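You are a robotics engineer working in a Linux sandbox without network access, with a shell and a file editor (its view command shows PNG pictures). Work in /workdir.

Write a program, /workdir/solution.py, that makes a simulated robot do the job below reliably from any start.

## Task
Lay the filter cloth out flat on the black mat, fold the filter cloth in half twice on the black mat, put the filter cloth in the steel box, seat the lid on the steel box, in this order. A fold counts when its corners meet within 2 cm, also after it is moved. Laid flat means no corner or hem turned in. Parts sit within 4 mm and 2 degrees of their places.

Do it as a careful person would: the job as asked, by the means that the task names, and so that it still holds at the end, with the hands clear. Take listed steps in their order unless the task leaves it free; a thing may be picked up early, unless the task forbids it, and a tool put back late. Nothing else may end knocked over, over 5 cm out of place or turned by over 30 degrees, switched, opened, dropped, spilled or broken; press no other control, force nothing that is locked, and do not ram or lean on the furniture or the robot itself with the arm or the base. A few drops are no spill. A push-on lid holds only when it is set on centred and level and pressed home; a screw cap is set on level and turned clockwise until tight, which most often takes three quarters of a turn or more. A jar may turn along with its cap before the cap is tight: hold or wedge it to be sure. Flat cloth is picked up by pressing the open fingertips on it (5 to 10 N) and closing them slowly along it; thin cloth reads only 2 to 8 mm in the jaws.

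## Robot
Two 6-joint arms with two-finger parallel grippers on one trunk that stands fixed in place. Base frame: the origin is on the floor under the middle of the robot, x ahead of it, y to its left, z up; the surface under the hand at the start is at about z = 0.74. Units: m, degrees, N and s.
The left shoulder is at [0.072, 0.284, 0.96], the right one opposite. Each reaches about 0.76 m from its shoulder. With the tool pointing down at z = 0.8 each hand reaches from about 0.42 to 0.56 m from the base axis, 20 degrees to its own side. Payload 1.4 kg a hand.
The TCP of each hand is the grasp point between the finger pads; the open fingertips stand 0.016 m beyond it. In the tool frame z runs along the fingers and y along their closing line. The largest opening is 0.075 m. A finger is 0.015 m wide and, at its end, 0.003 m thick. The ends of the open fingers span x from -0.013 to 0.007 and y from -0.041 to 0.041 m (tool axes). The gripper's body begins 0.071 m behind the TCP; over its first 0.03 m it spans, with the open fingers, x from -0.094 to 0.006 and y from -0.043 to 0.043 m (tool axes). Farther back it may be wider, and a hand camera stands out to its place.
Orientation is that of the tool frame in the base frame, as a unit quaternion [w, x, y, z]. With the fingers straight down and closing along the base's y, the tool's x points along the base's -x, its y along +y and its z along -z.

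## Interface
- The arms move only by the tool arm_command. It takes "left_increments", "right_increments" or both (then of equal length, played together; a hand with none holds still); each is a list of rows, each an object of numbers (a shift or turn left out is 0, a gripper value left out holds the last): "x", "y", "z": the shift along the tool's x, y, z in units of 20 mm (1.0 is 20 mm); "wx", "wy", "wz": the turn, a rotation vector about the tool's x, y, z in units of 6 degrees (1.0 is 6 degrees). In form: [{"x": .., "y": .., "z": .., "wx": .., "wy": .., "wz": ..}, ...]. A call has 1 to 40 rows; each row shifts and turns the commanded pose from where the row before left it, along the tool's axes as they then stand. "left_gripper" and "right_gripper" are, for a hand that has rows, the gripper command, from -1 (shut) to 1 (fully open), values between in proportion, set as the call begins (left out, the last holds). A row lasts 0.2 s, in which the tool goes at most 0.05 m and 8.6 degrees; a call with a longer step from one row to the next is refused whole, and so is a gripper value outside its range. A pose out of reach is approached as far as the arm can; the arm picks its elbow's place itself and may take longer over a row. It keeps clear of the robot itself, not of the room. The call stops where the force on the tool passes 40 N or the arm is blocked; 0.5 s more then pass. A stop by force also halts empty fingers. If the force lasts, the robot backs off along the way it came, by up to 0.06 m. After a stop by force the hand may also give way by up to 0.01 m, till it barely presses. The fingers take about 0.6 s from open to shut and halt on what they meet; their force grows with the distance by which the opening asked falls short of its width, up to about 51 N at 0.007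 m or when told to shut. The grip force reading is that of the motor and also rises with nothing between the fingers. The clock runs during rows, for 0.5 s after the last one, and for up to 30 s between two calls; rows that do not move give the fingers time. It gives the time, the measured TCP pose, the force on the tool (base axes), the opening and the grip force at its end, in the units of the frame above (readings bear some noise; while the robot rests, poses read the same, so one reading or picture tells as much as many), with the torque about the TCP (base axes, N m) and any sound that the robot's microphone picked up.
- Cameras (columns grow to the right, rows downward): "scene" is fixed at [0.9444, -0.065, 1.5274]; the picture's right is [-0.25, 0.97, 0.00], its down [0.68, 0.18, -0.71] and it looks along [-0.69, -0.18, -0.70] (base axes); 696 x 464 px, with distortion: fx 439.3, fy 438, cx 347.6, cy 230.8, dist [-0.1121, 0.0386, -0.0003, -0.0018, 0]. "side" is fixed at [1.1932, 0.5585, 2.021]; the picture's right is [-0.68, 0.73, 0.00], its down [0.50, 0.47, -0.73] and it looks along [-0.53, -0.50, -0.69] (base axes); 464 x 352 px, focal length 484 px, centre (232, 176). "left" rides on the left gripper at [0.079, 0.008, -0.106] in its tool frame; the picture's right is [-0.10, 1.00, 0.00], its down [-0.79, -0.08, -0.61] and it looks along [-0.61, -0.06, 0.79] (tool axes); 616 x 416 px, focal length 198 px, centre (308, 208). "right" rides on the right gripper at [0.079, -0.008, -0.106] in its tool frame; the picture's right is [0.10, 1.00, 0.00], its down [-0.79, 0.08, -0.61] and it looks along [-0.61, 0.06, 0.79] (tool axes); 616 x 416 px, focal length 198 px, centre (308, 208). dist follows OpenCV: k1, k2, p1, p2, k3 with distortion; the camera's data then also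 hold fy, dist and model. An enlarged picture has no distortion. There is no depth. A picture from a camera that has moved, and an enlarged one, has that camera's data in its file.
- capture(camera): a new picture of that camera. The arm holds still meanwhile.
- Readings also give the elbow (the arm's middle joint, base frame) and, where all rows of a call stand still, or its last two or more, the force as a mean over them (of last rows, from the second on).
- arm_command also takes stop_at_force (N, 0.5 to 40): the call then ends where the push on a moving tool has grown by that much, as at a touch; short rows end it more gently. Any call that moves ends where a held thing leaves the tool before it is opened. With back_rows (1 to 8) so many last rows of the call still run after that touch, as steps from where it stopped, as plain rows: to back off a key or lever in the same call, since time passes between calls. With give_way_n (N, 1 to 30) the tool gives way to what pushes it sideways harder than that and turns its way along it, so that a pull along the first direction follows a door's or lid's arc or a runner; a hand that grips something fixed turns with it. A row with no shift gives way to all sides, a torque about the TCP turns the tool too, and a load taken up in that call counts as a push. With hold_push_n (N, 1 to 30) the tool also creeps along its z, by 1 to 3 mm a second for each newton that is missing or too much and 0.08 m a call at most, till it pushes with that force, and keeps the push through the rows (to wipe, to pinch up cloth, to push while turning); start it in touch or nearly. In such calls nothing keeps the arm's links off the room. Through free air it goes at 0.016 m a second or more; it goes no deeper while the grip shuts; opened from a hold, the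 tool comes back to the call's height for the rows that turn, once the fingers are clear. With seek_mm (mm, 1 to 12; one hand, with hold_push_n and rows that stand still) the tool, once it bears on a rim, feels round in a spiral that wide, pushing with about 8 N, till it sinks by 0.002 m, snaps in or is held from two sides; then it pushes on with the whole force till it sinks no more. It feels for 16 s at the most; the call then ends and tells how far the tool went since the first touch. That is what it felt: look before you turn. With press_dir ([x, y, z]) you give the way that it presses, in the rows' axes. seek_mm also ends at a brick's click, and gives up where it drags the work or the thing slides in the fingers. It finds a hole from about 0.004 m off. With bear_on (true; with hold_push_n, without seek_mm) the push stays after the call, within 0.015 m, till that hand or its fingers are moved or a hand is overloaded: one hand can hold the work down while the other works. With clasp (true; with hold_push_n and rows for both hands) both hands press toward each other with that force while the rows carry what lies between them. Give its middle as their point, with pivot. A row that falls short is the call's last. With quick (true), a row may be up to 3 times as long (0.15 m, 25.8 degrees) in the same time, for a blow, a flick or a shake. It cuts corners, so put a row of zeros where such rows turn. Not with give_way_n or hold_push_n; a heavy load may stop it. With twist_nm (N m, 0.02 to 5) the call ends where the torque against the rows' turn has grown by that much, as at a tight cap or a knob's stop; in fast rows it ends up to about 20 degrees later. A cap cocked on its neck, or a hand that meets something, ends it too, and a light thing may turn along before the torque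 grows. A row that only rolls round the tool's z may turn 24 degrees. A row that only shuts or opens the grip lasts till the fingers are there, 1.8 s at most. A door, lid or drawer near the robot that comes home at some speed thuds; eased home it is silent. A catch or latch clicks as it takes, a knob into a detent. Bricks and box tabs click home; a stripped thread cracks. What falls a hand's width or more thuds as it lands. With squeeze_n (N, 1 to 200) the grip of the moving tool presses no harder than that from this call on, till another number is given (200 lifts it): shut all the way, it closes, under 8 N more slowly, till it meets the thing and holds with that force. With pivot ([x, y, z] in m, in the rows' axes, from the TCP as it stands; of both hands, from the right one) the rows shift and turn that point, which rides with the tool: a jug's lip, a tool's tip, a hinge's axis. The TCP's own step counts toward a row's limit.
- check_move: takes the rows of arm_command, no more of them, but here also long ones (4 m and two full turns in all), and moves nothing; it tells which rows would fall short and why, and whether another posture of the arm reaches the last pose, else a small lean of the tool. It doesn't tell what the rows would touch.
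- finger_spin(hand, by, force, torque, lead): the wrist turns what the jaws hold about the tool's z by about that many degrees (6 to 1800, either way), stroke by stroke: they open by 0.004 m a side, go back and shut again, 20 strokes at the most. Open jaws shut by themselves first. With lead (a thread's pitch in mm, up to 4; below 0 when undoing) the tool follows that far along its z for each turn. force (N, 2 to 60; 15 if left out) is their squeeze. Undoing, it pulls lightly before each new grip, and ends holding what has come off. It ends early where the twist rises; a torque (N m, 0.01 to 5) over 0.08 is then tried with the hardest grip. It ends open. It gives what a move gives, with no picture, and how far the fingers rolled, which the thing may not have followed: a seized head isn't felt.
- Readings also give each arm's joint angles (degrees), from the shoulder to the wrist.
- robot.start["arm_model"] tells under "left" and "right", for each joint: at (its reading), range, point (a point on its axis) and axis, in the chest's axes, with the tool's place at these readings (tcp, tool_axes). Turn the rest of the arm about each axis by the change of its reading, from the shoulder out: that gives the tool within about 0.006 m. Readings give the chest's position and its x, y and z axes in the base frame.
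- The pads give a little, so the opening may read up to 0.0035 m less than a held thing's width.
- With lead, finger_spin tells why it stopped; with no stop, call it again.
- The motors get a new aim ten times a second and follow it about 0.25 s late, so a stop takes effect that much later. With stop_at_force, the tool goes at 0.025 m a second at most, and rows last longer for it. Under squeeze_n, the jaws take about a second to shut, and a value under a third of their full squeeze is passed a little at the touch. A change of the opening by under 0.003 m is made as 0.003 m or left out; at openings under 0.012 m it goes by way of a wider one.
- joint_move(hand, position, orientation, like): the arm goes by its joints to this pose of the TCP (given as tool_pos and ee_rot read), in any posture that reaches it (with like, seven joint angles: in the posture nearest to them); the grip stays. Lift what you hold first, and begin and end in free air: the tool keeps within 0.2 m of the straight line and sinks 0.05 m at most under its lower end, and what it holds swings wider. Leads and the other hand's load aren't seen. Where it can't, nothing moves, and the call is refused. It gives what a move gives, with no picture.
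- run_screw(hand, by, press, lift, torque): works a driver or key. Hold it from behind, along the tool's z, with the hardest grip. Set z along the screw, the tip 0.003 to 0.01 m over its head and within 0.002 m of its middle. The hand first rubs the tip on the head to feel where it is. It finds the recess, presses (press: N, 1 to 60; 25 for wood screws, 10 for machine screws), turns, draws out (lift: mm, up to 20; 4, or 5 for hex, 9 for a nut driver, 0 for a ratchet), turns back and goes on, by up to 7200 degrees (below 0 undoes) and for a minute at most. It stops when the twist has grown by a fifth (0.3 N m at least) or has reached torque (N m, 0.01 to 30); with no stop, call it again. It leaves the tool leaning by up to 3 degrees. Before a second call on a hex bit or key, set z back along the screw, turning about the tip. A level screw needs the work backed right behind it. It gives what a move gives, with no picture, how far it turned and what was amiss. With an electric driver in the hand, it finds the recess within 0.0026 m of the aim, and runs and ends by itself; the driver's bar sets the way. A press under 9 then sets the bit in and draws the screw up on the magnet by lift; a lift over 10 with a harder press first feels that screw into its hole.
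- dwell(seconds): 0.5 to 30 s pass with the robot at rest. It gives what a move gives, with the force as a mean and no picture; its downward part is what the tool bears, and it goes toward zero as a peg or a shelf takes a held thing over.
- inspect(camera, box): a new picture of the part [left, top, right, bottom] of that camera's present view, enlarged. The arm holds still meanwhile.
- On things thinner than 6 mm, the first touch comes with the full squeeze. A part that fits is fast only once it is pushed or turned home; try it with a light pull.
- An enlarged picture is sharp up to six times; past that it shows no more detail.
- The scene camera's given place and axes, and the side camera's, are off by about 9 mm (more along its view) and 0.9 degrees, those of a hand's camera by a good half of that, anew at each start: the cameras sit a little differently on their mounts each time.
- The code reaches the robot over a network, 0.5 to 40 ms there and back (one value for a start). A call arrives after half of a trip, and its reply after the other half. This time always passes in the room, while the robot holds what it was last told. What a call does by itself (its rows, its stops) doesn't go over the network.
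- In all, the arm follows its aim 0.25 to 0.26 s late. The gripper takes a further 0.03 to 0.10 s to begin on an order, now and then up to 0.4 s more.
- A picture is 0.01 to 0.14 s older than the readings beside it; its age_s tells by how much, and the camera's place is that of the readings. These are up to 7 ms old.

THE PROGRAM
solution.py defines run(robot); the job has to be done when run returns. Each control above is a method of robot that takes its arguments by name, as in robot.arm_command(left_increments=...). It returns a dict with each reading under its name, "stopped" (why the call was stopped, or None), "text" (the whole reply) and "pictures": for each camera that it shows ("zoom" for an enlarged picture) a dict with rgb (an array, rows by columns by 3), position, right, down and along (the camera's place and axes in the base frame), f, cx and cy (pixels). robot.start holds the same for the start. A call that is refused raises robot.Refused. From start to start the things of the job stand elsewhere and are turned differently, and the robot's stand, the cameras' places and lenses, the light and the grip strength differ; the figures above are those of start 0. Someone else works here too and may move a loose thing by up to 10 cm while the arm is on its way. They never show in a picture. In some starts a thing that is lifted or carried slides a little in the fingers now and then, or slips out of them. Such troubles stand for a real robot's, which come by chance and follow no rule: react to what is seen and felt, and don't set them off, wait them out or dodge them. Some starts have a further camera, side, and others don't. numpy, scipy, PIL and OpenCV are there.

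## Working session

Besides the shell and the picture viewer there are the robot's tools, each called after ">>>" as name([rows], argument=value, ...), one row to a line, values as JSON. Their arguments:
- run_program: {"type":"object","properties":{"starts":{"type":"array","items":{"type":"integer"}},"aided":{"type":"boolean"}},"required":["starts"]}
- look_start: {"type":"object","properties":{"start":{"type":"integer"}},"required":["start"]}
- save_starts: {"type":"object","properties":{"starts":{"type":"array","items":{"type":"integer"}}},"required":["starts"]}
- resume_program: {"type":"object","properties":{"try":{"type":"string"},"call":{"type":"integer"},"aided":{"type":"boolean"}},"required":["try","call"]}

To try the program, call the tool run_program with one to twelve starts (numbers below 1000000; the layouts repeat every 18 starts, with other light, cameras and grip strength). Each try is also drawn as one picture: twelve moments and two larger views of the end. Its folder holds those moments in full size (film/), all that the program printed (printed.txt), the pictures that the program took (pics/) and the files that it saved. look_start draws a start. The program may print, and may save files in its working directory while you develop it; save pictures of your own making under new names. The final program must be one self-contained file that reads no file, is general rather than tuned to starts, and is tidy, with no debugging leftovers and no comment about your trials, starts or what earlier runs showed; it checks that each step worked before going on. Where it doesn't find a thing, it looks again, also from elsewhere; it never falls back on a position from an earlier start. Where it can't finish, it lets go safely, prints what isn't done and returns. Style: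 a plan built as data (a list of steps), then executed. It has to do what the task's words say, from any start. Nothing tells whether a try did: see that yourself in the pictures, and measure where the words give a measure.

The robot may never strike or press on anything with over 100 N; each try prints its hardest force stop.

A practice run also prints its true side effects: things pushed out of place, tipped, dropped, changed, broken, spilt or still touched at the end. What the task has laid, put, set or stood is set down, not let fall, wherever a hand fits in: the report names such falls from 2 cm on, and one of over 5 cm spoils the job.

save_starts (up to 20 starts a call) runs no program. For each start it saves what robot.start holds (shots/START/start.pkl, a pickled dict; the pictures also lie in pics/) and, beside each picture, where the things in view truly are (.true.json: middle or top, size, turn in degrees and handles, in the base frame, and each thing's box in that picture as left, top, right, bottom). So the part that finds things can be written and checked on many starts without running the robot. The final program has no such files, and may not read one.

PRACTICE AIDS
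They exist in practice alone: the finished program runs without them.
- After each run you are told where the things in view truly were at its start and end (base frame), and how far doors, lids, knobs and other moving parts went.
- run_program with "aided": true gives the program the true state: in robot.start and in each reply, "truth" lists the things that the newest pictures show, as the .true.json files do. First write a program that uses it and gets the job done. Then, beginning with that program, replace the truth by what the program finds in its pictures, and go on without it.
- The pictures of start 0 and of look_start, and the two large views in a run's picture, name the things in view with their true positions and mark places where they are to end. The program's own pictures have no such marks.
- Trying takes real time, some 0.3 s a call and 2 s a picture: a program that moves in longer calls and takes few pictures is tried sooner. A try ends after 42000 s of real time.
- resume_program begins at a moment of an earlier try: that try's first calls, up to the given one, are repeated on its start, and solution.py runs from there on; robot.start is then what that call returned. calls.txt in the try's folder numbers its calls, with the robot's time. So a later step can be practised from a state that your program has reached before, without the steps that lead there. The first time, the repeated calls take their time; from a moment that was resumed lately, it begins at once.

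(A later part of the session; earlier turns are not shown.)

```bash
cd /workdir; cat src/f_cloth_vision.py src/f_steel_vision.py
```

```text
# ---------------------------------------------------------------- seeing the cloth

TABLE_GRID = Grid((-0.30, -0.47), (0.37, 0.50), 0.001)


def disc(radius):
    return cv2.getStructuringElement(cv2.MORPH_ELLIPSE, (2 * radius + 1,) * 2)


def largest_patch(mask):
    """The outline of the mask's largest patch as (row, column) cells, and the patch with its holes filled."""
    outlines = cv2.findContours(np.uint8(mask), cv2.RETR_EXTERNAL, cv2.CHAIN_APPROX_NONE)[0]
    filled = np.zeros(mask.shape, np.uint8)
    if not outlines:
        return np.zeros((0, 2)), filled > 0
    outline = max(outlines, key=cv2.contourArea)
    return outline[:, 0, ::-1], cv2.drawContours(filled, [outline], 0, 1, -1) > 0


def table_pixels(view):
    """Where the view shows the table top or what lies on it."""
    rows, columns = view.rgb.shape[:2]
    pixels = np.stack(np.meshgrid(np.arange(2, columns, 4), np.arange(2, rows, 4)), -1)
    xy = view.on_plane(pixels)[..., :2]
    on_table = (xy @ SIDE_NORMALS[:, :2].T < TABLE_SIDES + [-0.005, 0.03, 0.03, 0]).all(-1)
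    return cv2.resize(np.uint8(on_table), (columns, rows), interpolation=cv2.INTER_NEAREST) > 0


def cloth_pixels(view):
    """Where the view shows the cloth: bright, and of a hue that no blend of wood and grey has."""
    logs = np.log(cv2.GaussianBlur(view.rgb.astype(np.float32), (0, 0), 2.0) + 4)
    tint = logs[..., :2] - logs[..., 1:] - view.white
    hue, light = tint[..., 1] - 1.47 * tint[..., 0], view.logs[..., 1]
    usable = table_pixels(view) & (view.rgb[..., 2] < 246)
    plain = usable & (hue < 0.055)
    if plain.sum() > 2000:
        hue = hue - np.median(hue[plain])
    hued = usable & (hue > 0.045) & (tint[..., 1] > 0.08) & ((view.rgb[..., 0] < 248) | (tint[..., 1] < 0.25))
    sure = cv2.erode(np.uint8(hued), disc(4)) > 0
    if sure.sum() < 30:
        return np.zeros(light.shape, bool)
    level = np.percentile(light[sure], 60)
    dark = plain & (light < level - 0.5) & view.grey() & ~view.hidden
    floor = np.median(light[dark]) + 0.2 if dark.sum() > 2000 else level - 0.7
    core = cv2.morphologyEx(np.uint8(hued & (light > floor)), cv2.MORPH_OPEN, disc(2))
    rim = ((cv2.dilate(core, disc(3)) > 0) & (light > np.maximum(cv2.dilate(light, disc(3)) - 0.42, floor))
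           & (view.tint()[..., 0] < 0.14) & (tint[..., 1] > 0.09))
    mask = np.uint8(rim | (cv2.erode(core, disc(3)) > 0))
    return cv2.medianBlur(cv2.morphologyEx(mask, cv2.MORPH_CLOSE, disc(2)), 3) > 0


class Outline:
    """The cloth's outline on the mat's plane, as points a millimetre apart, counter-clockwise."""

    def __init__(self, mask):
        cells, self.mask = largest_patch(mask)
        self.area = self.mask.sum() * TABLE_GRID.step ** 2
        self.points = np.zeros((0, 2))
        if self.area > 5e-4:
            xy = gaussian_filter1d(TABLE_GRID.place(cells), 1.0, axis=0, mode='wrap')
            xy = xy if cv2.contourArea(np.float32(xy), True) > 0 else xy[::-1]
            along = np.r_[0, np.cumsum(norm(np.diff(xy, axis=0), axis=1))]
            self.points = np.stack([np.interp(np.arange(0, along[-1], 0.001), along, c) for c in xy.T], 1)
            self.middle = TABLE_GRID.place(np.argwhere(self.mask).mean(0))

    def peaks(self, arm, widest):
        """Where the outline, taken at this scale, turns left most sharply."""
        if len(self.points) < 4 * arm:
            return []
        ahead, behind = (unit(np.roll(self.points, -k, 0) - self.points) for k in (arm, -arm))
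        angles = np.arctan2((left_of(ahead) * behind).sum(1), (ahead * behind).sum(1)) % (2 * np.pi)
        return np.flatnonzero((angles == minimum_filter1d(angles, arm, mode='wrap')) & (angles < widest))

    @cached_property
    def corners(self):
        """The pointed places of the outline, and the square corners whose tips stand up or are turned in."""
        pointed = [Corner(np.roll(self.points, -k, 0), 4, 32, 0.001) for k in self.peaks(22, rad(135))]
        cropped = [Corner(np.roll(self.points, -k, 0), 26, 70, 0.016) for k in self.peaks(55, rad(120))]
        corners = []
        for corner in sorted(pointed + [c for c in cropped if c.doubt < 6 and c.blunt > 0.003], key=lambda c: c.doubt):
            if all(norm(corner.xy - other.xy) > 0.028 for other in corners):
                corners.append(corner)
        return corners

    def nearest(self, xy):
        return int(norm(self.points - xy, axis=1).argmin())

    def bulge(self, start, end, skip=0.0):
        """How far the outline strays from the straight line between two of its places, the shorter way round."""
        first, last = sorted((self.nearest(start), self.nearest(end)))
        arc = min(self.points[first:last + 1], np.vstack([self.points[last:], self.points[:first + 1]]), key=len)
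        middle = np.minimum(norm(arc - start, axis=1), norm(arc - end, axis=1)) >= skip
        return np.abs((arc[middle] - start) @ left_of(unit(end - start))).max(initial=0)

    def quad(self, ahead):
        """The corners near-left, far-left, far-right and near-right of a four-cornered outline, else None."""
        if len(self.corners) < 4:
            return None
        ways = [a * ahead + b * left_of(ahead) for a, b in ((-1, 1), (1, 1), (1, -1), (-1, -1))]
        quad = [max(self.corners, key=lambda corner: corner.xy @ way) for way in ways]
        return quad if len(set(quad)) == 4 else None


class Corner:
    """A corner of an outline that starts there: where its sides meet, how much of its tip is missing, how sure it is."""

    def __init__(self, points, first, last, missing):
        sides, anchors, wobble = [], [], 0
        for stretch in (points[first:last], points[-first:-last:-1]):
            anchor, way = stretch.mean(0), np.linalg.svd(stretch - stretch.mean(0))[2][0]
            wobble = max(wobble, np.abs((stretch - anchor) @ left_of(way)).max())
            sides.append(way * np.sign(way @ (stretch[-1] - stretch[0])))
            anchors.append(anchor)
        steps = np.linalg.lstsq(np.transpose([sides[0], -sides[1]]), anchors[1] - anchors[0], rcond=None)[0]
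        crossing = anchors[0] + steps[0] * sides[0]
        self.inward = unit(sides[0] + sides[1])
        self.blunt = max(((np.vstack([points[:last], points[-last:]]) - crossing) @ self.inward).min(), 0)
        self.xy = crossing if self.blunt < missing + 0.003 else points[0]
        self.angle = np.arccos(np.clip(sides[0] @ sides[1], -1, 1))
        self.doubt = (((self.angle - np.pi / 2) / rad(12)) ** 2 + (max(self.blunt - missing, 0) / 0.0015) ** 2
                      + (wobble / 0.0015) ** 2 + missing / 0.008)


def cloth_outline(views):
    """The outline of what some view shows as cloth and no view shows as bare."""
    cloth, bare = False, False
    for view in views:
        pixels, light = cloth_pixels(view), view.logs[..., 1]
        pale = ~pixels & ~view.wood() & (light > (np.median(light[pixels]) - 0.3 if pixels.any() else np.inf))
        unknown = view.hidden | (cv2.dilate(cv2.erode(np.uint8(pale), disc(2)), disc(4)) > 0)
        shown = np.uint8(TABLE_GRID.draw(view, pixels, MAT_Z + 0.001) > 0.5)
        filled = largest_patch(cv2.morphologyEx(shown, cv2.MORPH_CLOSE, disc(9)))[1]
        cloth, bare = cloth | filled, bare | (TABLE_GRID.draw(view, ~unknown, MAT_Z + 0.001) > 0.9) & ~filled
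    return Outline(cv2.morphologyEx(np.uint8(cloth & ~bare), cv2.MORPH_OPEN, disc(1)))


# ---------------------------------------------------------------- seeing the box and the lid

BOX_HALF, BOX_RIM = 0.1015, 0.048
LID_HALF, LID_ON_TABLE, LID_ON_BOX = 0.105, 0.008, 0.0515
KNOB_RADIUS, KNOB_MIDDLE, KNOB_TOP = 0.016, 0.018, 0.026
SEARCH_GRID = Grid((-0.38, -0.56), (0.40, 0.34), 0.003)
ACROSS_EDGE = np.arange(-0.02, 0.02001, 0.00025)


def mean_over(image, offsets):
    """For each cell of the search grid, the image's mean over these offsets from it."""
    cells = np.int32(np.round(offsets / SEARCH_GRID.step))
    reach = np.abs(cells).max()
    kernel = np.zeros((2 * reach + 1,) * 2, np.float32)
    np.add.at(kernel, tuple((cells + reach).T), 1 / len(cells))
    return cv2.filter2D(image, -1, kernel, borderType=cv2.BORDER_CONSTANT)


def edge_field(views, height):
    """The edges that the views show at this height, as strength times the phase of twice their normal's heading."""
    total, weight = 0, 0.2
    for view in views:
        image = SEARCH_GRID.draw(view, view.logs, MAT_Z + height)
        usable = cv2.erode(np.float32(SEARCH_GRID.draw(view, ~view.hidden, MAT_Z + height) > 0.99), disc(1))
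        slope = (cv2.Sobel(image, -1, 0, 1) + 1j * cv2.Sobel(image, -1, 1, 0)) / 4
        field = (slope ** 2).mean(-1)
        total = total + usable * np.clip((np.sqrt(np.abs(field)) - 0.1) / 0.15, 0, 1) * np.exp(1j * np.angle(field))
        weight = weight + usable
    return np.complex64(total / weight)


def search_square(views, half, height, yaws, bonus):
    """The square whose four sides best fit the edges in the views, with a bonus by place; and its score."""
    field, best = edge_field(views, height), (-np.inf,)
    along = np.linspace(-0.85, 0.85, 60)[:, None] * half
    for yaw in yaws:
        score = bonus
        for normal in (direction(yaw), direction(yaw + np.pi / 2)):
            edges = np.maximum((field * np.exp(-2j * heading(normal))).real, 0).astype(np.float32)
            lines = np.sqrt(np.maximum(mean_over(edges, along * left_of(normal)), 0))
            shift = np.int32(np.round(half * normal / SEARCH_GRID.step))
            score = score + np.roll(lines, shift, (0, 1)) + np.roll(lines, -shift, (0, 1))
        cell = np.unravel_index(score.argmax(), score.shape)
        best = max(best, (score[cell], yaw, *SEARCH_GRID.place(cell)))
    return Square(best[2:], best[1], half, height), best[0]


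def knob_likeness(views, height):
    """For each place, how much it looks like a black knob on a grey plate at this height."""
    ring = np.array([radius * direction(angle) for radius in (0.06, 0.085) for angle in np.arange(0, 6.2, 0.2)])
    total, weight = 0, 0.2
    for view in views:
        plate = mean_over(SEARCH_GRID.draw(view, view.logs[..., 1], MAT_Z + height), ring)
        grey = mean_over(SEARCH_GRID.draw(view, view.grey(), MAT_Z + height), ring)
        z = MAT_Z + height + KNOB_MIDDLE
        knob = cv2.blur(SEARCH_GRID.draw(view, view.logs[..., 1], z), (5, 5))
        usable = SEARCH_GRID.draw(view, ~view.hidden, z) > 0.99
        total, weight = total + usable * grey * np.clip((plate - knob) / 0.7, 0, 1), weight + usable
    return total / weight


def side_profiles(view, square):
    """For each stretch of the square's sides that the view shows: its side and middle, the colours across it,
    the width of a pixel there, and how far outward it would seem to lie for each metre that it lay higher."""
    for side in range(4):
        normal = direction(square.yaw + side * np.pi / 2)
        for place in np.linspace(-0.68, 0.68, 5) * square.half:
            along = place + np.linspace(-0.014, 0.014, 9)[:, None, None]
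            points = square.top(square.middle + along * left_of(normal) + (square.half + ACROSS_EDGE)[:, None] * normal)
            pixels, spot = view.project(points), points[4, len(ACROSS_EDGE) // 2]
            middle = pixels[:, len(ACROSS_EDGE) // 2]
            if view.inside(middle, 4).all() and not view.hidden[tuple(np.int32(middle).T[::-1])].any():
                colours = np.stack([view.sample(view.logs[..., c], pixels).mean(0) for c in range(3)], -1)
                span = abs(left_of(unit(middle[-1] - middle[0])) @ (pixels[4, -1] - pixels[4, 0]))
                ray = spot - view.place
                yield side, spot[:2], colours, np.ptp(ACROSS_EDGE) / span, ray[:2] @ normal / -ray[2]


def rim_brightness(colours, pixel):
    """How much brighter each offset is than both its neighbourhoods."""
    light, gap = colours[:, 2], int(max(0.0025, 2.2 * pixel) / 0.00025)
    light = gaussian_filter1d(light, 2)
    return light - np.maximum(np.roll(light, gap), np.roll(light, -gap))


def rim_offset(colours, pixel, reach):
    brightness = rim_brightness(colours, pixel) * (np.abs(ACROSS_EDGE) < reach)
    return ACROSS_EDGE[brightness.argmax()] if brightness.max() > 0.06 else None


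def plate_offset(colours, pixel, reach):
    """The first sharp change of colour on the way out from a plain plate."""
    gap = int(max(0.0005, pixel) / 0.00025)
    change = norm(np.roll(colours, -gap, 0) - np.roll(colours, gap, 0), axis=1) * (np.abs(ACROSS_EDGE) < reach)
    peaks = (change > max(0.4 * change.max(), 0.12)) & (change >= np.roll(change, -1))
    return ACROSS_EDGE[peaks.argmax()] if peaks.any() else None


def fit_square(views, square, offset_in, play=0.0005):
    """The square moved onto the edges that the views show near its sides, its top free by so much; else None."""
    freedom = np.diag([0.02, 0.02, 0.2, 0.0007, play, 4 * play, 4 * play]) ** 2
    for reach in (0.011, 0.005):
        found = [(side, *(spot - square.middle), offset_in(colours, pixel, reach), pixel, shift)
                 for view in views for side, spot, colours, pixel, shift in side_profiles(view, square)]
        count, found = len(found), np.array([row for row in found if row[3] is not None]).reshape(-1, 6)
        side, x, y, offset, pixel, shift = found.T
        if len(set(side % 2)) < 2 or len(found) < 6:
            return None
        normal, noise = direction(square.yaw + side * np.pi / 2), 0.0005 + pixel / 2
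        slopes = np.c_[normal.T, x * normal[1] - y * normal[0], np.ones(len(side)), shift, shift * x, shift * y]
        change = robust_fit(lambda trial: (slopes @ trial - offset) / noise, freedom, np.zeros(7), 1.0)[0]
        square = Square(square.middle + change[:2], square.yaw + change[2], square.half, square.height + change[4],
                        square.slope + change[5:])
    fits = np.abs(slopes @ change - offset) < 2 * noise
    square.sides = np.bincount(np.int32(side[fits]), minlength=4)
    square.support = fits.sum() / count
    return square if fits.sum() > 0.5 * count else None


def fit_lid(views, lid):
    return fit_square(views, lid, plate_offset, 0.006)


def fit_box(views, box):
    return fit_square(views, Square(box.middle, box.yaw, BOX_HALF, BOX_RIM), rim_offset)


def find_lid(views):
    """The lid, and whether its sides are seen; where it lies askew, only its knob tells its place."""
    heights = np.linspace(LID_ON_TABLE, LID_ON_BOX, 4)
    maps = np.array([knob_likeness(views, height) for height in heights])
    level, *cell = np.unravel_index(maps.argmax(), maps.shape)
    note('knob', maps.max((1, 2)))
    if maps.max() < 0.35:
        return None, False
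    square, _ = search_square(views, LID_HALF, heights[level], rad(np.arange(0, 90, 3)), 2 * maps[level])
    square = fit_lid(views, square) if norm(square.middle - SEARCH_GRID.place(cell)) < 0.02 else None
    return square or Square(SEARCH_GRID.place(cell), 0.0, LID_HALF, heights[level]), square is not None


def find_box(views, lid):
    """The open box, which does not stand where the lid lies."""
    taken = np.float32(lid.outside(SEARCH_GRID.xy) < 0) if lid else 0
    square, score = search_square(views, BOX_HALF, BOX_RIM, rad(np.arange(-45, 45, 3)), -2 * taken)
    note('box score', float(score))
    return fit_box(views, square) if score > 2.6 else None


def hide(views, lid):
    """Mark in the views what the lid covers."""
    for view in views:
        outline = view.project(lid.top(Square(lid.middle, lid.yaw, lid.half + 0.005).corners()))
        view.hidden = cv2.fillConvexPoly(np.uint8(view.hidden), np.int32(outline), 1) > 0
    return views
```

```bash
cd /workdir; cat src/g_cloth_hands.py src/h_cloth_steps.py
```

```text
# ---------------------------------------------------------------- handling the cloth

CLOTH_SIDE = 0.318
LAYER = 0.002
SCOOP_OPENINGS = {1: 0.038, 2: 0.042, 4: 0.05}
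SCOOP_MARGIN = 0.006
SCOOP_DEPTH = {1: 0.026, 2: 0.026, 4: 0.03}
SWEEP_LEAN = rad(7)
JAW_SPEED = 0.026
PRESS_FORCE = 2.0
HOVER = 0.09
HOLDING = 0.0011


def side_of(hand):
    return 1 if hand.name == 'left' else -1


def upright(hand, tip, facing=None, tilt=0.0):
    """Joint angles for this place with the fingers pointing down as nearly as they can, facing so or as now."""
    way = hand.outward(tip)
    roll = np.clip(hand.q[5] if facing is None else facing - way, JOINT_LOW[5], JOINT_HIGH[5])
    guess = np.r_[hand.joints(tip, grip_axes(way, tilt))[:5], roll]
    return hand.reach(tip, grip_axes(way + roll, tilt, way), guess, np.r_[left_of(direction(way)), 0])


def watch_pose(hand, xy):
    """A pose high by the shoulder from which the hand's camera sees this place clear of the fingers."""
    way, far = hand.outward(xy), norm(xy - hand.foot[:2])
    tilt = np.clip(np.arctan2(far - 0.13, 0.45) - rad(8), rad(12), rad(45))
    return upright(hand, at(hand.foot[:2] + 0.24 * direction(way), 0.33), way, tilt)


def park_pose(hand):
    """A pose off to the arm's own side, out of the other's way and of the cameras' view."""
    way = hand.outward((0, 0)) / 4 + side_of(hand) * rad(55)
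    return upright(hand, at(hand.foot[:2] + 0.27 * direction(way), 0.3), way, rad(20))


def look_round(rig, xy, margin):
    """Pictures of this place from all cameras, with both hands out of the way."""
    rig.travel({hand: watch_pose(hand, xy) for hand in rig.hands})
    return rig.fixed_views([at(xy)], margin) + [rig.look(hand.name) for hand in rig.hands]


def tipped(toward, angle):
    """The turn that tips this level direction downward."""
    return turn(np.r_[left_of(toward), 0] * angle)


class Scoop:
    """A grasp in which one finger holds the cloth down and the other sweeps a corner over the mat up against it."""

    def __init__(self, hand, xy, bisector, layers, swing, side, least_tilt):
        self.hand, self.xy, self.bisector, self.layers = hand, xy, bisector, layers
        self.style, self.opening = (swing, side, least_tilt), SCOOP_OPENINGS[layers]
        self.inward = direction(heading(bisector) + swing)
        self.facing = hand.outward(xy) + wrap(heading(self.inward) + side * np.pi / 2 - hand.outward(xy))
        self.middle = xy + self.inward * (self.opening / 2 - SCOOP_MARGIN) + self.opening / 2 * (
            bisector - self.inward * np.cos(swing))
        self.pinch = self.middle + self.opening / 2 * self.inward
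        self.lean = (0.8 * layers + 0.25) * LAYER / self.opening
        for self.tilt in np.arange(least_tilt, rad(43), rad(2)):
            self.axes = grip_axes(self.facing, self.tilt)
            self.q = hand.joints(at(self.middle), self.leaning(0))
            self.possible = hand.can_take(self.q)
            if self.possible:
                break
        fingers = hand.fingers(self.q, self.opening)
        self.possible = self.possible and all(thing.gaps(fingers).min() > 0.004 for thing in hand.obstacles.values())
        self.balls = hand.balls(self.q)
        self.cost = (self.tilt / rad(30)) ** 2 + (swing / rad(25)) ** 2

    def leaning(self, shut):
        """Axes that keep the outer finger on the mat when the jaws are so far shut."""
        return tipped(self.inward, -self.lean - SWEEP_LEAN * shut ** 2) @ self.axes

    def pose(self, height, xy=None, shut=0.0):
        tip = at(self.middle if xy is None else xy, height + 0.005 * np.sin(self.tilt) + self.layers * LAYER / 4)
        return self.hand.reach(tip, self.leaning(shut), self.q, self.axes[:, 1])

    def aimed(self, outline, within):
        """This scoop, put right by an outline seen from close by; None if its place is not in that."""
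        if not len(outline.points):
            return None
        corners = [corner.xy for corner in outline.corners if corner.inward @ self.bisector > 0.3]
        places = sorted(corners, key=lambda xy: norm(xy - self.xy)) + [outline.points[outline.nearest(self.xy)]]
        xy = next((xy for xy in places if norm(xy - self.xy) < within), None)
        return None if xy is None else Scoop(self.hand, xy, self.bisector, self.layers, *self.style)

    def miss(self):
        return self.hand.tip[:2] - self.middle

    def leaves_layer(self, view):
        """Whether the hand's camera shows cloth still lying outside the outer finger."""
        spots = [at(self.pinch - back * self.inward + aside * unit(self.axes[:2, 0]), LAYER)
                 for back in np.linspace(0.012, 0.02, 5) for aside in np.linspace(0, 0.006, 4)]
        share = view.sample(np.float32(cloth_pixels(view)), view.project(spots)).mean()
        note('  left behind', float(share))
        return share > 0.5

    def hem(self, toward):
        """The heading of the corner's hem that runs more nearly that way."""
        angle = wrap(heading(toward) - heading(self.bisector))
        return heading(toward) - angle + np.copysign(np.pi / 4, angle)

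    def carrying(self, hem, yaw, over, bend):
        """Axes that keep a line of this heading level, the cloth yawed, turned over about it and bent at the tips."""
        body = left_of(direction(hem)) * np.sign(left_of(direction(hem)) @ self.bisector)
        return about_z(yaw) @ tipped(body, over) @ tipped(self.inward, bend - np.pi / 2) @ self.axes


def scoop_options(hand, corner, layers=1, tilts=(0,), swings=(0, 15, -15, 30, -30)):
    """The scoops of this corner that the hand can make, the easiest first."""
    options = [Scoop(hand, corner.xy, corner.inward, layers, rad(swing), side, rad(tilt))
               for swing in swings for side in (1, -1) for tilt in tilts]
    return sorted((scoop for scoop in options if scoop.possible), key=lambda scoop: scoop.cost)


def touch_down(rig, scoops):
    """Set the open fingertips on their places, once more if they miss."""
    rig.line({s.hand: [s.pose(0.024)] for s in scoops}, rows=3)
    astray, leads = scoops, dict.fromkeys(scoops, 0.0)
    for again in (False, True):
        rig.line({s.hand: [s.pose(0.009, s.middle + leads[s])] for s in astray}, rows=2)
        rig.line({s.hand: [s.pose(-0.003, s.middle + leads[s])] for s in astray}, speed=0.03,
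                 loads={s.hand: s.hand.bearing(-PRESS_FORCE * UP) for s in astray})
        note(' miss', *[np.array([s.miss() @ s.inward, s.miss() @ left_of(s.inward)]) for s in astray])
        astray = [s for s in astray if not -0.007 < s.miss() @ s.inward < 0.004 or norm(s.miss()) > 0.008]
        if again or not astray:
            break
        leads = {s: -0.7 * s.miss() for s in astray}
        rig.line({s.hand: [s.pose(0.02, s.middle + leads[s])] for s in astray}, rows=2)


def sweep(rig, scoops):
    """Shut the jaws slowly while each hand follows its inner finger's place."""
    closed = JAW_SPEED * ROW_TIME * np.arange(1, max(s.opening for s in scoops) / JAW_SPEED / ROW_TIME + 1)
    paths = {s.hand: [s.pose(-0.003, s.hand.tip[:2] + shut * (s.pinch - s.hand.tip[:2]), shut)
                      for shut in np.minimum(closed / s.opening, 1)] for s in scoops}
    rig.play(paths, openings=dict.fromkeys(paths, 0.0), loads={hand: hand.load for hand in paths}, squeeze_n=30)
    if max(hand.width for hand in paths) > 0.006:
        rig.rest(0.5)
    note('  swept', *[f'w{s.hand.width * 1e4:.0f} lag {(s.pinch - s.hand.tip[:2]) @ s.inward * 1e3:.0f} z{(s.hand.tip[2] - MAT_Z) * 1e3:.1f}' for s in scoops])
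    for scoop in scoops:
        scoop.pinch = scoop.hand.tip[:2]
    rig.line({s.hand: [s.pose(0.012, s.pinch, 1)] for s in scoops}, speed=0.1)


def take(rig, scoops, within=0.025):
    """Look closely, set the open fingers down and sweep the corners up; the scoops as made, or None."""
    made = {scoop.hand: scoop for scoop in scoops}
    idle = {hand: park_pose(hand) for hand in rig.hands if hand not in made}
    for _ in range(3):
        if not rig.travel({s.hand: s.pose(HOVER) for s in scoops} | idle, openings={s.hand: s.opening for s in scoops}):
            return None
        idle = {}
        scoops = [s.aimed(cloth_outline([rig.look(s.hand.name)]), within) for s in scoops]
        if None in scoops:
            note('aim failed')
            return None
        made.update({s.hand: s for s in scoops})
        touch_down(rig, scoops)
        note(*[f'press {s.hand.name[0]} {(s.xy * 1e3).round()} in {np.degrees(heading(s.inward)):.0f} face {np.degrees(s.facing):.0f} tilt {np.degrees(s.tilt):.0f} z{(s.hand.tip[2] - MAT_Z) * 1e3:.0f} off {s.miss() @ s.inward * 1e3:.0f},{s.miss() @ left_of(s.inward) * 1e3:.0f} F{s.hand.force[2]:.0f} |' for s in scoops])
        sweep(rig, scoops)
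        stage('held', scoops)
        scoops = [s for s in scoops if s.hand.width < HOLDING or s.layers > 1 and s.leaves_layer(rig.glance(s.hand))]
        if not scoops:
            return list(made.values())
        rig.line({s.hand: [s.pose(0.008, s.xy + SCOOP_DEPTH[s.layers] * s.bisector, 1)] for s in scoops}, speed=0.05)
        let_go(rig, [scoop.hand for scoop in scoops])
    return None


def let_go(rig, hands, opening=0.018):
    """Open the fingers a little and draw them back off the cloth."""
    rig.grip(dict.fromkeys(hands, opening), rows=2)
    routes = {}
    for hand in hands:
        tip, axes = hand.pose()
        routes[hand] = [hand.reach(tip - back * axes[:, 2] + up * UP, axes, hand.q)
                        for back, up in ((0.024, 0.006), (0.04, 0.03))]
    rig.line(routes, speed=0.12)


def put_down(rig):
    """Lower whatever the hands still hold to just over the mat, and let it go."""
    for hand in rig.hands:
        if hand.opening == 0 and hand.width > HOLDING and hand.tip[2] > MAT_Z + 0.04:
            side = side_of(hand)
            place = np.clip(hand.tip[:2] * [1, side], [-0.12, 0.08], [0.05, 0.14]) * [1, side]
            rig.line({hand: [upright(hand, at(place, 0.015))]}, speed=0.15)
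        if hand.opening == 0:
            let_go(rig, [hand], 0.03)


# ---------------------------------------------------------------- spreading

LAYING = ((0.3, 0.295, 85, -35), (0.2, 0.19, 70, -5), (0.11, 0.09, 45, 20), (0.05, 0.035, 20, 40), (0, 0.014, 0, 50))


class Site:
    """Where the cloth is to lie: its middle, and the way that leads from its near hem to its far one."""

    def __init__(self, middle, ahead):
        self.middle, self.ahead, self.left = np.array(middle), direction(ahead), left_of(direction(ahead))

    def xy(self, ahead, left=0.0):
        return self.middle + ahead * self.ahead + left * self.left


def choose_site(rig):
    near = max(-0.2, rig.left.foot[0] / 2 + rig.right.foot[0] / 2 + 0.245)
    return Site((near + CLOTH_SIDE / 2, 0.032), 0.0)


class Hold:
    """A corner in the jaws, and how the hand must turn to lay the cloth ahead of it on the site."""

    def __init__(self, scoop, toward, site):
        self.scoop, self.hand, self.hem = scoop, scoop.hand, scoop.hem(toward)
        self.yaw = heading(toward) - self.hem + wrap(heading(-side_of(self.hand) * site.left) - heading(toward))
        self.flips = direction(heading(scoop.bisector) + self.yaw) @ site.ahead < 0

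    def joints(self, tip, share, steep, bend, guess):
        """For the cloth turned so far to the site, falling away ahead so steeply and bent so at the fingertips."""
        over, bend = (np.pi - steep, -bend) if self.flips else (steep, bend)
        yaw = share * self.yaw
        return self.hand.reach(tip, self.scoop.carrying(self.hem, yaw, over, bend), guess,
                               np.r_[direction(self.hem + yaw), 0])

    def strain(self, site):
        """How far the wrist would fall short of keeping the hem untwisted."""
        lying = self.scoop.facing + self.yaw - self.flips * side_of(self.hand) * np.pi / 2
        hanging = lying + side_of(self.hand) * np.pi / 4
        rolls = [facing - self.hand.outward(site.xy(ahead, side_of(self.hand) * 0.14))
                 for facing, ahead in ((hanging, 0.2), (lying, -0.15))]
        return sum((max(abs(roll) - rad(112), 0) / rad(60)) ** 2 for roll in rolls)


def best_pair(rig, site, corners, limit):
    """The cheapest scoops of two corners, by the left hand and the right, that keep the arms apart."""
    choices = [[(s.cost + min(Hold(s, other.xy - corner.xy, site).strain(site), 2.5), s)
                for s in scoop_options(hand, corner)]
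               for hand, corner, other in zip(rig.hands, corners, corners[::-1])]
    pairs = sorted(((a + b, s, t) for a, s in choices[0] for b, t in choices[1]), key=lambda pair: pair[0])
    return next(((cost, [s, t]) for cost, s, t in pairs if cost < limit and gap_between(s.balls, t.balls) > 0.03),
                (np.inf, None))


def choose_hem(rig, site, outline, shunned):
    """Scoops for the two pointed places of the outline that most likely span a whole hem."""
    def corner_cost(corner):
        return min(corner.doubt, 12) / 4 + 3 * sum(norm(corner.xy - xy) < 0.03 for xy in shunned)

    pairs = [(corner_cost(a) + corner_cost(b) + abs(norm(a.xy - b.xy) - CLOTH_SIDE + 0.01) / 0.04
              + min(outline.bulge(a.xy, b.xy) / 0.03, 2), a, b)
             for a, b in permutations(outline.corners, 2)
             if norm(a.xy - b.xy) > 0.18 and unit(a.xy - b.xy) @ site.left > -0.35]
    best = (np.inf, None)
    for cost, *corners in sorted(pairs, key=lambda pair: pair[0]):
        extra, scoops = best_pair(rig, site, corners, 2 * (best[0] - cost)) if cost < best[0] else (0, None)
        if scoops:
            best = (cost + extra / 2, scoops)
    note('hem cost', float(best[0]))
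    return best[1]


def choose_corner(rig, outline, shunned):
    """A scoop, by the left hand if it can, of the place of the outline that is most likely a corner."""
    options = [(min(corner.doubt, 30) / 3 + scoop.cost + 4 * (hand is rig.right)
                + 5 * sum(norm(corner.xy - xy) < 0.03 for xy in shunned), scoop)
               for corner in outline.corners for hand in rig.hands for scoop in scoop_options(hand, corner)[:1]]
    return [min(options, key=lambda option: option[0])[1]] if options else None


def trail_out(rig, site, scoop):
    """Hang the cloth by one corner and trail it over the mat, which brings its other corners out."""
    hand, side = scoop.hand, side_of(scoop.hand)
    start, end = site.xy(0.14, 0.02 - 0.17 * side), site.xy(-0.11, 0.03 + 0.16 * side)
    facing = hand.outward(site.middle)
    rise = [upright(hand, at((hand.tip[:2] + start) / 2, 0.28)), upright(hand, at(start, 0.46), facing)]
    fall = [upright(hand, at(start + share * (end - start), height), facing)
            for share, height in ((0.14, 0.39), (0.8, 0.09), (1, 0.012))]
    if rig.line({hand: rise}, speed=0.25) and rig.line({hand: fall}, speed=0.18):
        let_go(rig, [hand], 0.03)


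def hang_and_lay(rig, site, scoops):
    """Lift the cloth by two places, draw it taut, and lay it out by drawing it toward the robot."""
    left, right = rig.hands
    holds = [Hold(s, t.xy - s.xy, site) for s, t in (scoops, scoops[::-1])]
    middle, across = (left.tip + right.tip)[:2] / 2, (left.tip - right.tip)[:2]
    swing, span = wrap(heading(site.left) - heading(across)), norm(across)
    front = 0.01 - CLOTH_SIDE / 2
    top = site.xy(front + 0.34)

    def lead(stops, **options):
        routes = {hand: [hand.q] for hand in rig.hands}
        for xy, width, height, share, steep, bend in stops:
            way = direction(heading(across) + share * swing)
            for hold in holds:
                tip = at(xy + side_of(hold.hand) * width / 2 * way, height)
                routes[hold.hand].append(hold.joints(tip, share, steep(hold), bend(hold), routes[hold.hand][-1]))
        return rig.line({hand: route[1:] for hand, route in routes.items()}, **options)

    def rising(share):
        return (lambda hold: np.pi / 2 * (2 - share if hold.flips else share),
                lambda hold: (1 - share) * np.pi / 2 * (-1 if hold.flips else 1) - share * rad(45))

    def fixed(steep, bend):
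        return lambda hold: rad(steep), lambda hold: rad(bend)

    if not lead([(middle + share ** 2 * (top - middle), max(0.96 * span, share * 0.2), 0.02 + 0.32 * share ** 0.7, share,
                  *rising(share ** 0.6)) for share in (0.1, 0.25, 0.5, 0.75, 1)], speed=0.22):
        return
    for _ in range(8):
        span = norm(left.tip - right.tip)
        if not lead([(top, span + 0.03, 0.34, 1, *rising(1))], speed=0.05):
            return
        if norm(left.tip - right.tip) < span + 0.018:
            break
    span = norm(left.tip - right.tip)
    note('taut', float(span), 'flips', [h.flips for h in holds], [round(np.degrees(h.yaw)) for h in holds])
    aside = np.array([max(-0.13 - site.xy(front)[0], 0.02), 0.035]) * (span > CLOTH_SIDE + 0.035)
    if lead([(site.xy(front + ahead) + aside * (1 - ahead / 0.3), span + VARIANT['pull'], height, 1, *fixed(steep, bend))
             for ahead, height, steep, bend in LAYING], speed=0.16):
        stage('laid', scoops)
        let_go(rig, rig.hands)


def flaw(outline, site):
    """How far the outline is from the whole square lying on the mat; under 1, no corner or hem is turned in."""
    quad = outline.quad(site.ahead)
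    if quad is None:
        return np.inf
    sides = [(a.xy, b.xy) for a, b in zip(quad, quad[1:] + quad[:1])]
    note('quad', 'sides', np.array([norm(a - b) for a, b in sides]), 'bulge', np.array([outline.bulge(a, b, 0.03) for a, b in sides]), 'blunt', np.array([c.blunt for c in quad]), 'angle', [round(np.degrees(c.angle)) for c in quad])
    return max([(1 - outline.area / CLOTH_SIDE ** 2) / 0.04]
               + [max(c.blunt / 0.009, (np.abs(c.xy) - MAT_HALF).max() / 0.008) for c in quad]
               + [max((CLOTH_SIDE - norm(a - b)) / 0.016, outline.bulge(a, b, 0.03) / 0.012) for a, b in sides])


def see_cloth(rig, xy, margin):
    outline = cloth_outline(look_round(rig, np.array(xy), margin))
    stage(f'area {outline.area:.4f}')
    return outline


def spread_cloth(rig, site, rounds=8):
    outline, shunned = see_cloth(rig, (-0.06, 0.2), 0.25), []
    for tried in range(rounds):
        heap = outline.area < 0.035 and np.ptp(outline.points, axis=0).max() < 0.27 or outline.middle[1] > 0.2
        scoops = (not heap and choose_hem(rig, site, outline, shunned)) or choose_corner(rig, outline, shunned)
        made = scoops and take(rig, scoops, 0.035)
        shunned = [] if made else shunned + [scoop.xy for scoop in scoops or []]
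        if made and len(made) == 2:
            hang_and_lay(rig, site, made)
        elif made:
            trail_out(rig, site, made[0])
        put_down(rig)
        outline = see_cloth(rig, (0.0, 0.04), 0.24)
        if flaw(outline, site) < 1 + VARIANT['lax'] * tried:
            return outline
    raise Failed('the cloth does not lie flat')


# ---------------------------------------------------------------- folding

FOLD_ARC = ((0.03, 0.07), (0.11, 0.2), (0.3, 0.32), (0.5, 0.36), (0.68, 0.3), (0.83, 0.17), (0.95, 0.05), (1, 0))


def fold_route(scoop, other, goal, arc=None):
    """Joint angles that carry a scooped corner over onto the goal, and how badly the arm manages that."""
    hand, hem = scoop.hand, scoop.hem(other.xy - scoop.xy)
    along, inset = direction(hem), SCOOP_DEPTH[scoop.layers] * scoop.bisector
    start, end = scoop.xy + inset, goal + 2 * (inset @ along) * along - inset
    route, strain = [scoop.q], 0.0
    for share, rise in arc or FOLD_ARC:
        tip = at(start + share * (end - start) + VARIANT['slack'] * (1 - share ** 4) * along,
                 (2 * scoop.layers + 3) * LAYER + rise * norm(end - start))
        over = np.pi - 2 * np.arctan2(rise, share)
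        axes = scoop.carrying(hem, 0, over, np.pi / 2 - over * 140 / 180)
        route.append(hand.reach(tip, axes, route[-1], np.r_[along, 0]))
        place, actual = hand.pose(route[-1])
        strain = max(strain, norm(place - tip) / 0.002 + norm((axes.T - actual.T) @ np.r_[along, 0]) / 0.3)
    return route[1:], strain


def plan_fold(rig, corners, goals, layers):
    """The cost and the scoops, by the left hand and the right, that best carry the corners onto the goals."""
    choices = []
    for hand, corner, other, goal in zip(rig.hands, corners, corners[::-1], goals):
        choices.append([])
        tilts = (0,) if layers == 1 else (24, 36) if corner.xy[0] < other.xy[0] else (0, 12)
        for scoop in scoop_options(hand, corner, layers, tilts, (0, 15, -15))[:4]:
            route, strain = fold_route(scoop, other, goal, FOLD_ARC[1::2])
            stops = np.array([scoop.pose(HOVER), scoop.q] + route)
            between = interp1d(range(len(stops)), stops, axis=0)(np.linspace(0, len(stops) - 1, 2 * len(stops) - 1))
            choices[-1].append((scoop.cost + strain, scoop, [hand.balls(q) for q in between]))
    plans = [(a + b + max(0.035 - min(map(gap_between, left_balls, right_balls)), 0) / 0.005, [s, t])
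             for a, s, left_balls in choices[0] for b, t, right_balls in choices[1]]
    return min(plans, key=lambda plan: plan[0], default=(np.inf, None))


def fold(rig, ways, layers):
    """Take two corners and lay them over onto their goals, in the easiest of these ways."""
    plans = [plan_fold(rig, corners, goals, layers) + (goals,) for corners, goals in ways]
    note('fold plan', *[float(plan[0]) for plan in plans])
    _, scoops, goals = min(plans, key=lambda plan: plan[0])
    scoops = scoops and take(rig, scoops)
    if not scoops:
        raise Failed('the corners cannot be taken')
    routes = {s.hand: fold_route(s, t, goal)[0] for s, t, goal in zip(scoops, scoops[::-1], goals)}
    if rig.line({h: r[:5] for h, r in routes.items()}, speed=0.12):
        stage('mid', scoops, 0.1)
    if rig.line({h: r[5:] for h, r in routes.items()}, speed=0.1):
        note('folded', *[hand.tip - hand.pose(r[-1])[0] for hand, r in routes.items()], 'goals', *goals, [round(np.degrees(np.arccos(-h.pose()[1][2, 2]))) for h in rig.hands])
        stage('down', scoops, 0.08)
        let_go(rig, rig.hands)
    put_down(rig)
    return goals


def fold_far_to_near(rig, site, outline):
    near_left, far_left, far_right, near_right = outline.quad(site.ahead)
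    fold(rig, [((far_left, far_right), (near_left.xy, near_right.xy))], 1)
    return see_cloth(rig, site.xy(-0.07), 0.18)


def fold_sideways(rig, site, outline):
    near_left, far_left, far_right, near_right = outline.quad(site.ahead)
    goals = fold(rig, [((far_left, near_left), (far_right.xy, near_right.xy)),
                       ((near_right, far_right), (near_left.xy, far_left.xy))], 2)
    site.stack = min(goals, key=lambda xy: xy @ site.ahead)
    return see_cloth(rig, site.xy(-0.07), 0.18)
```

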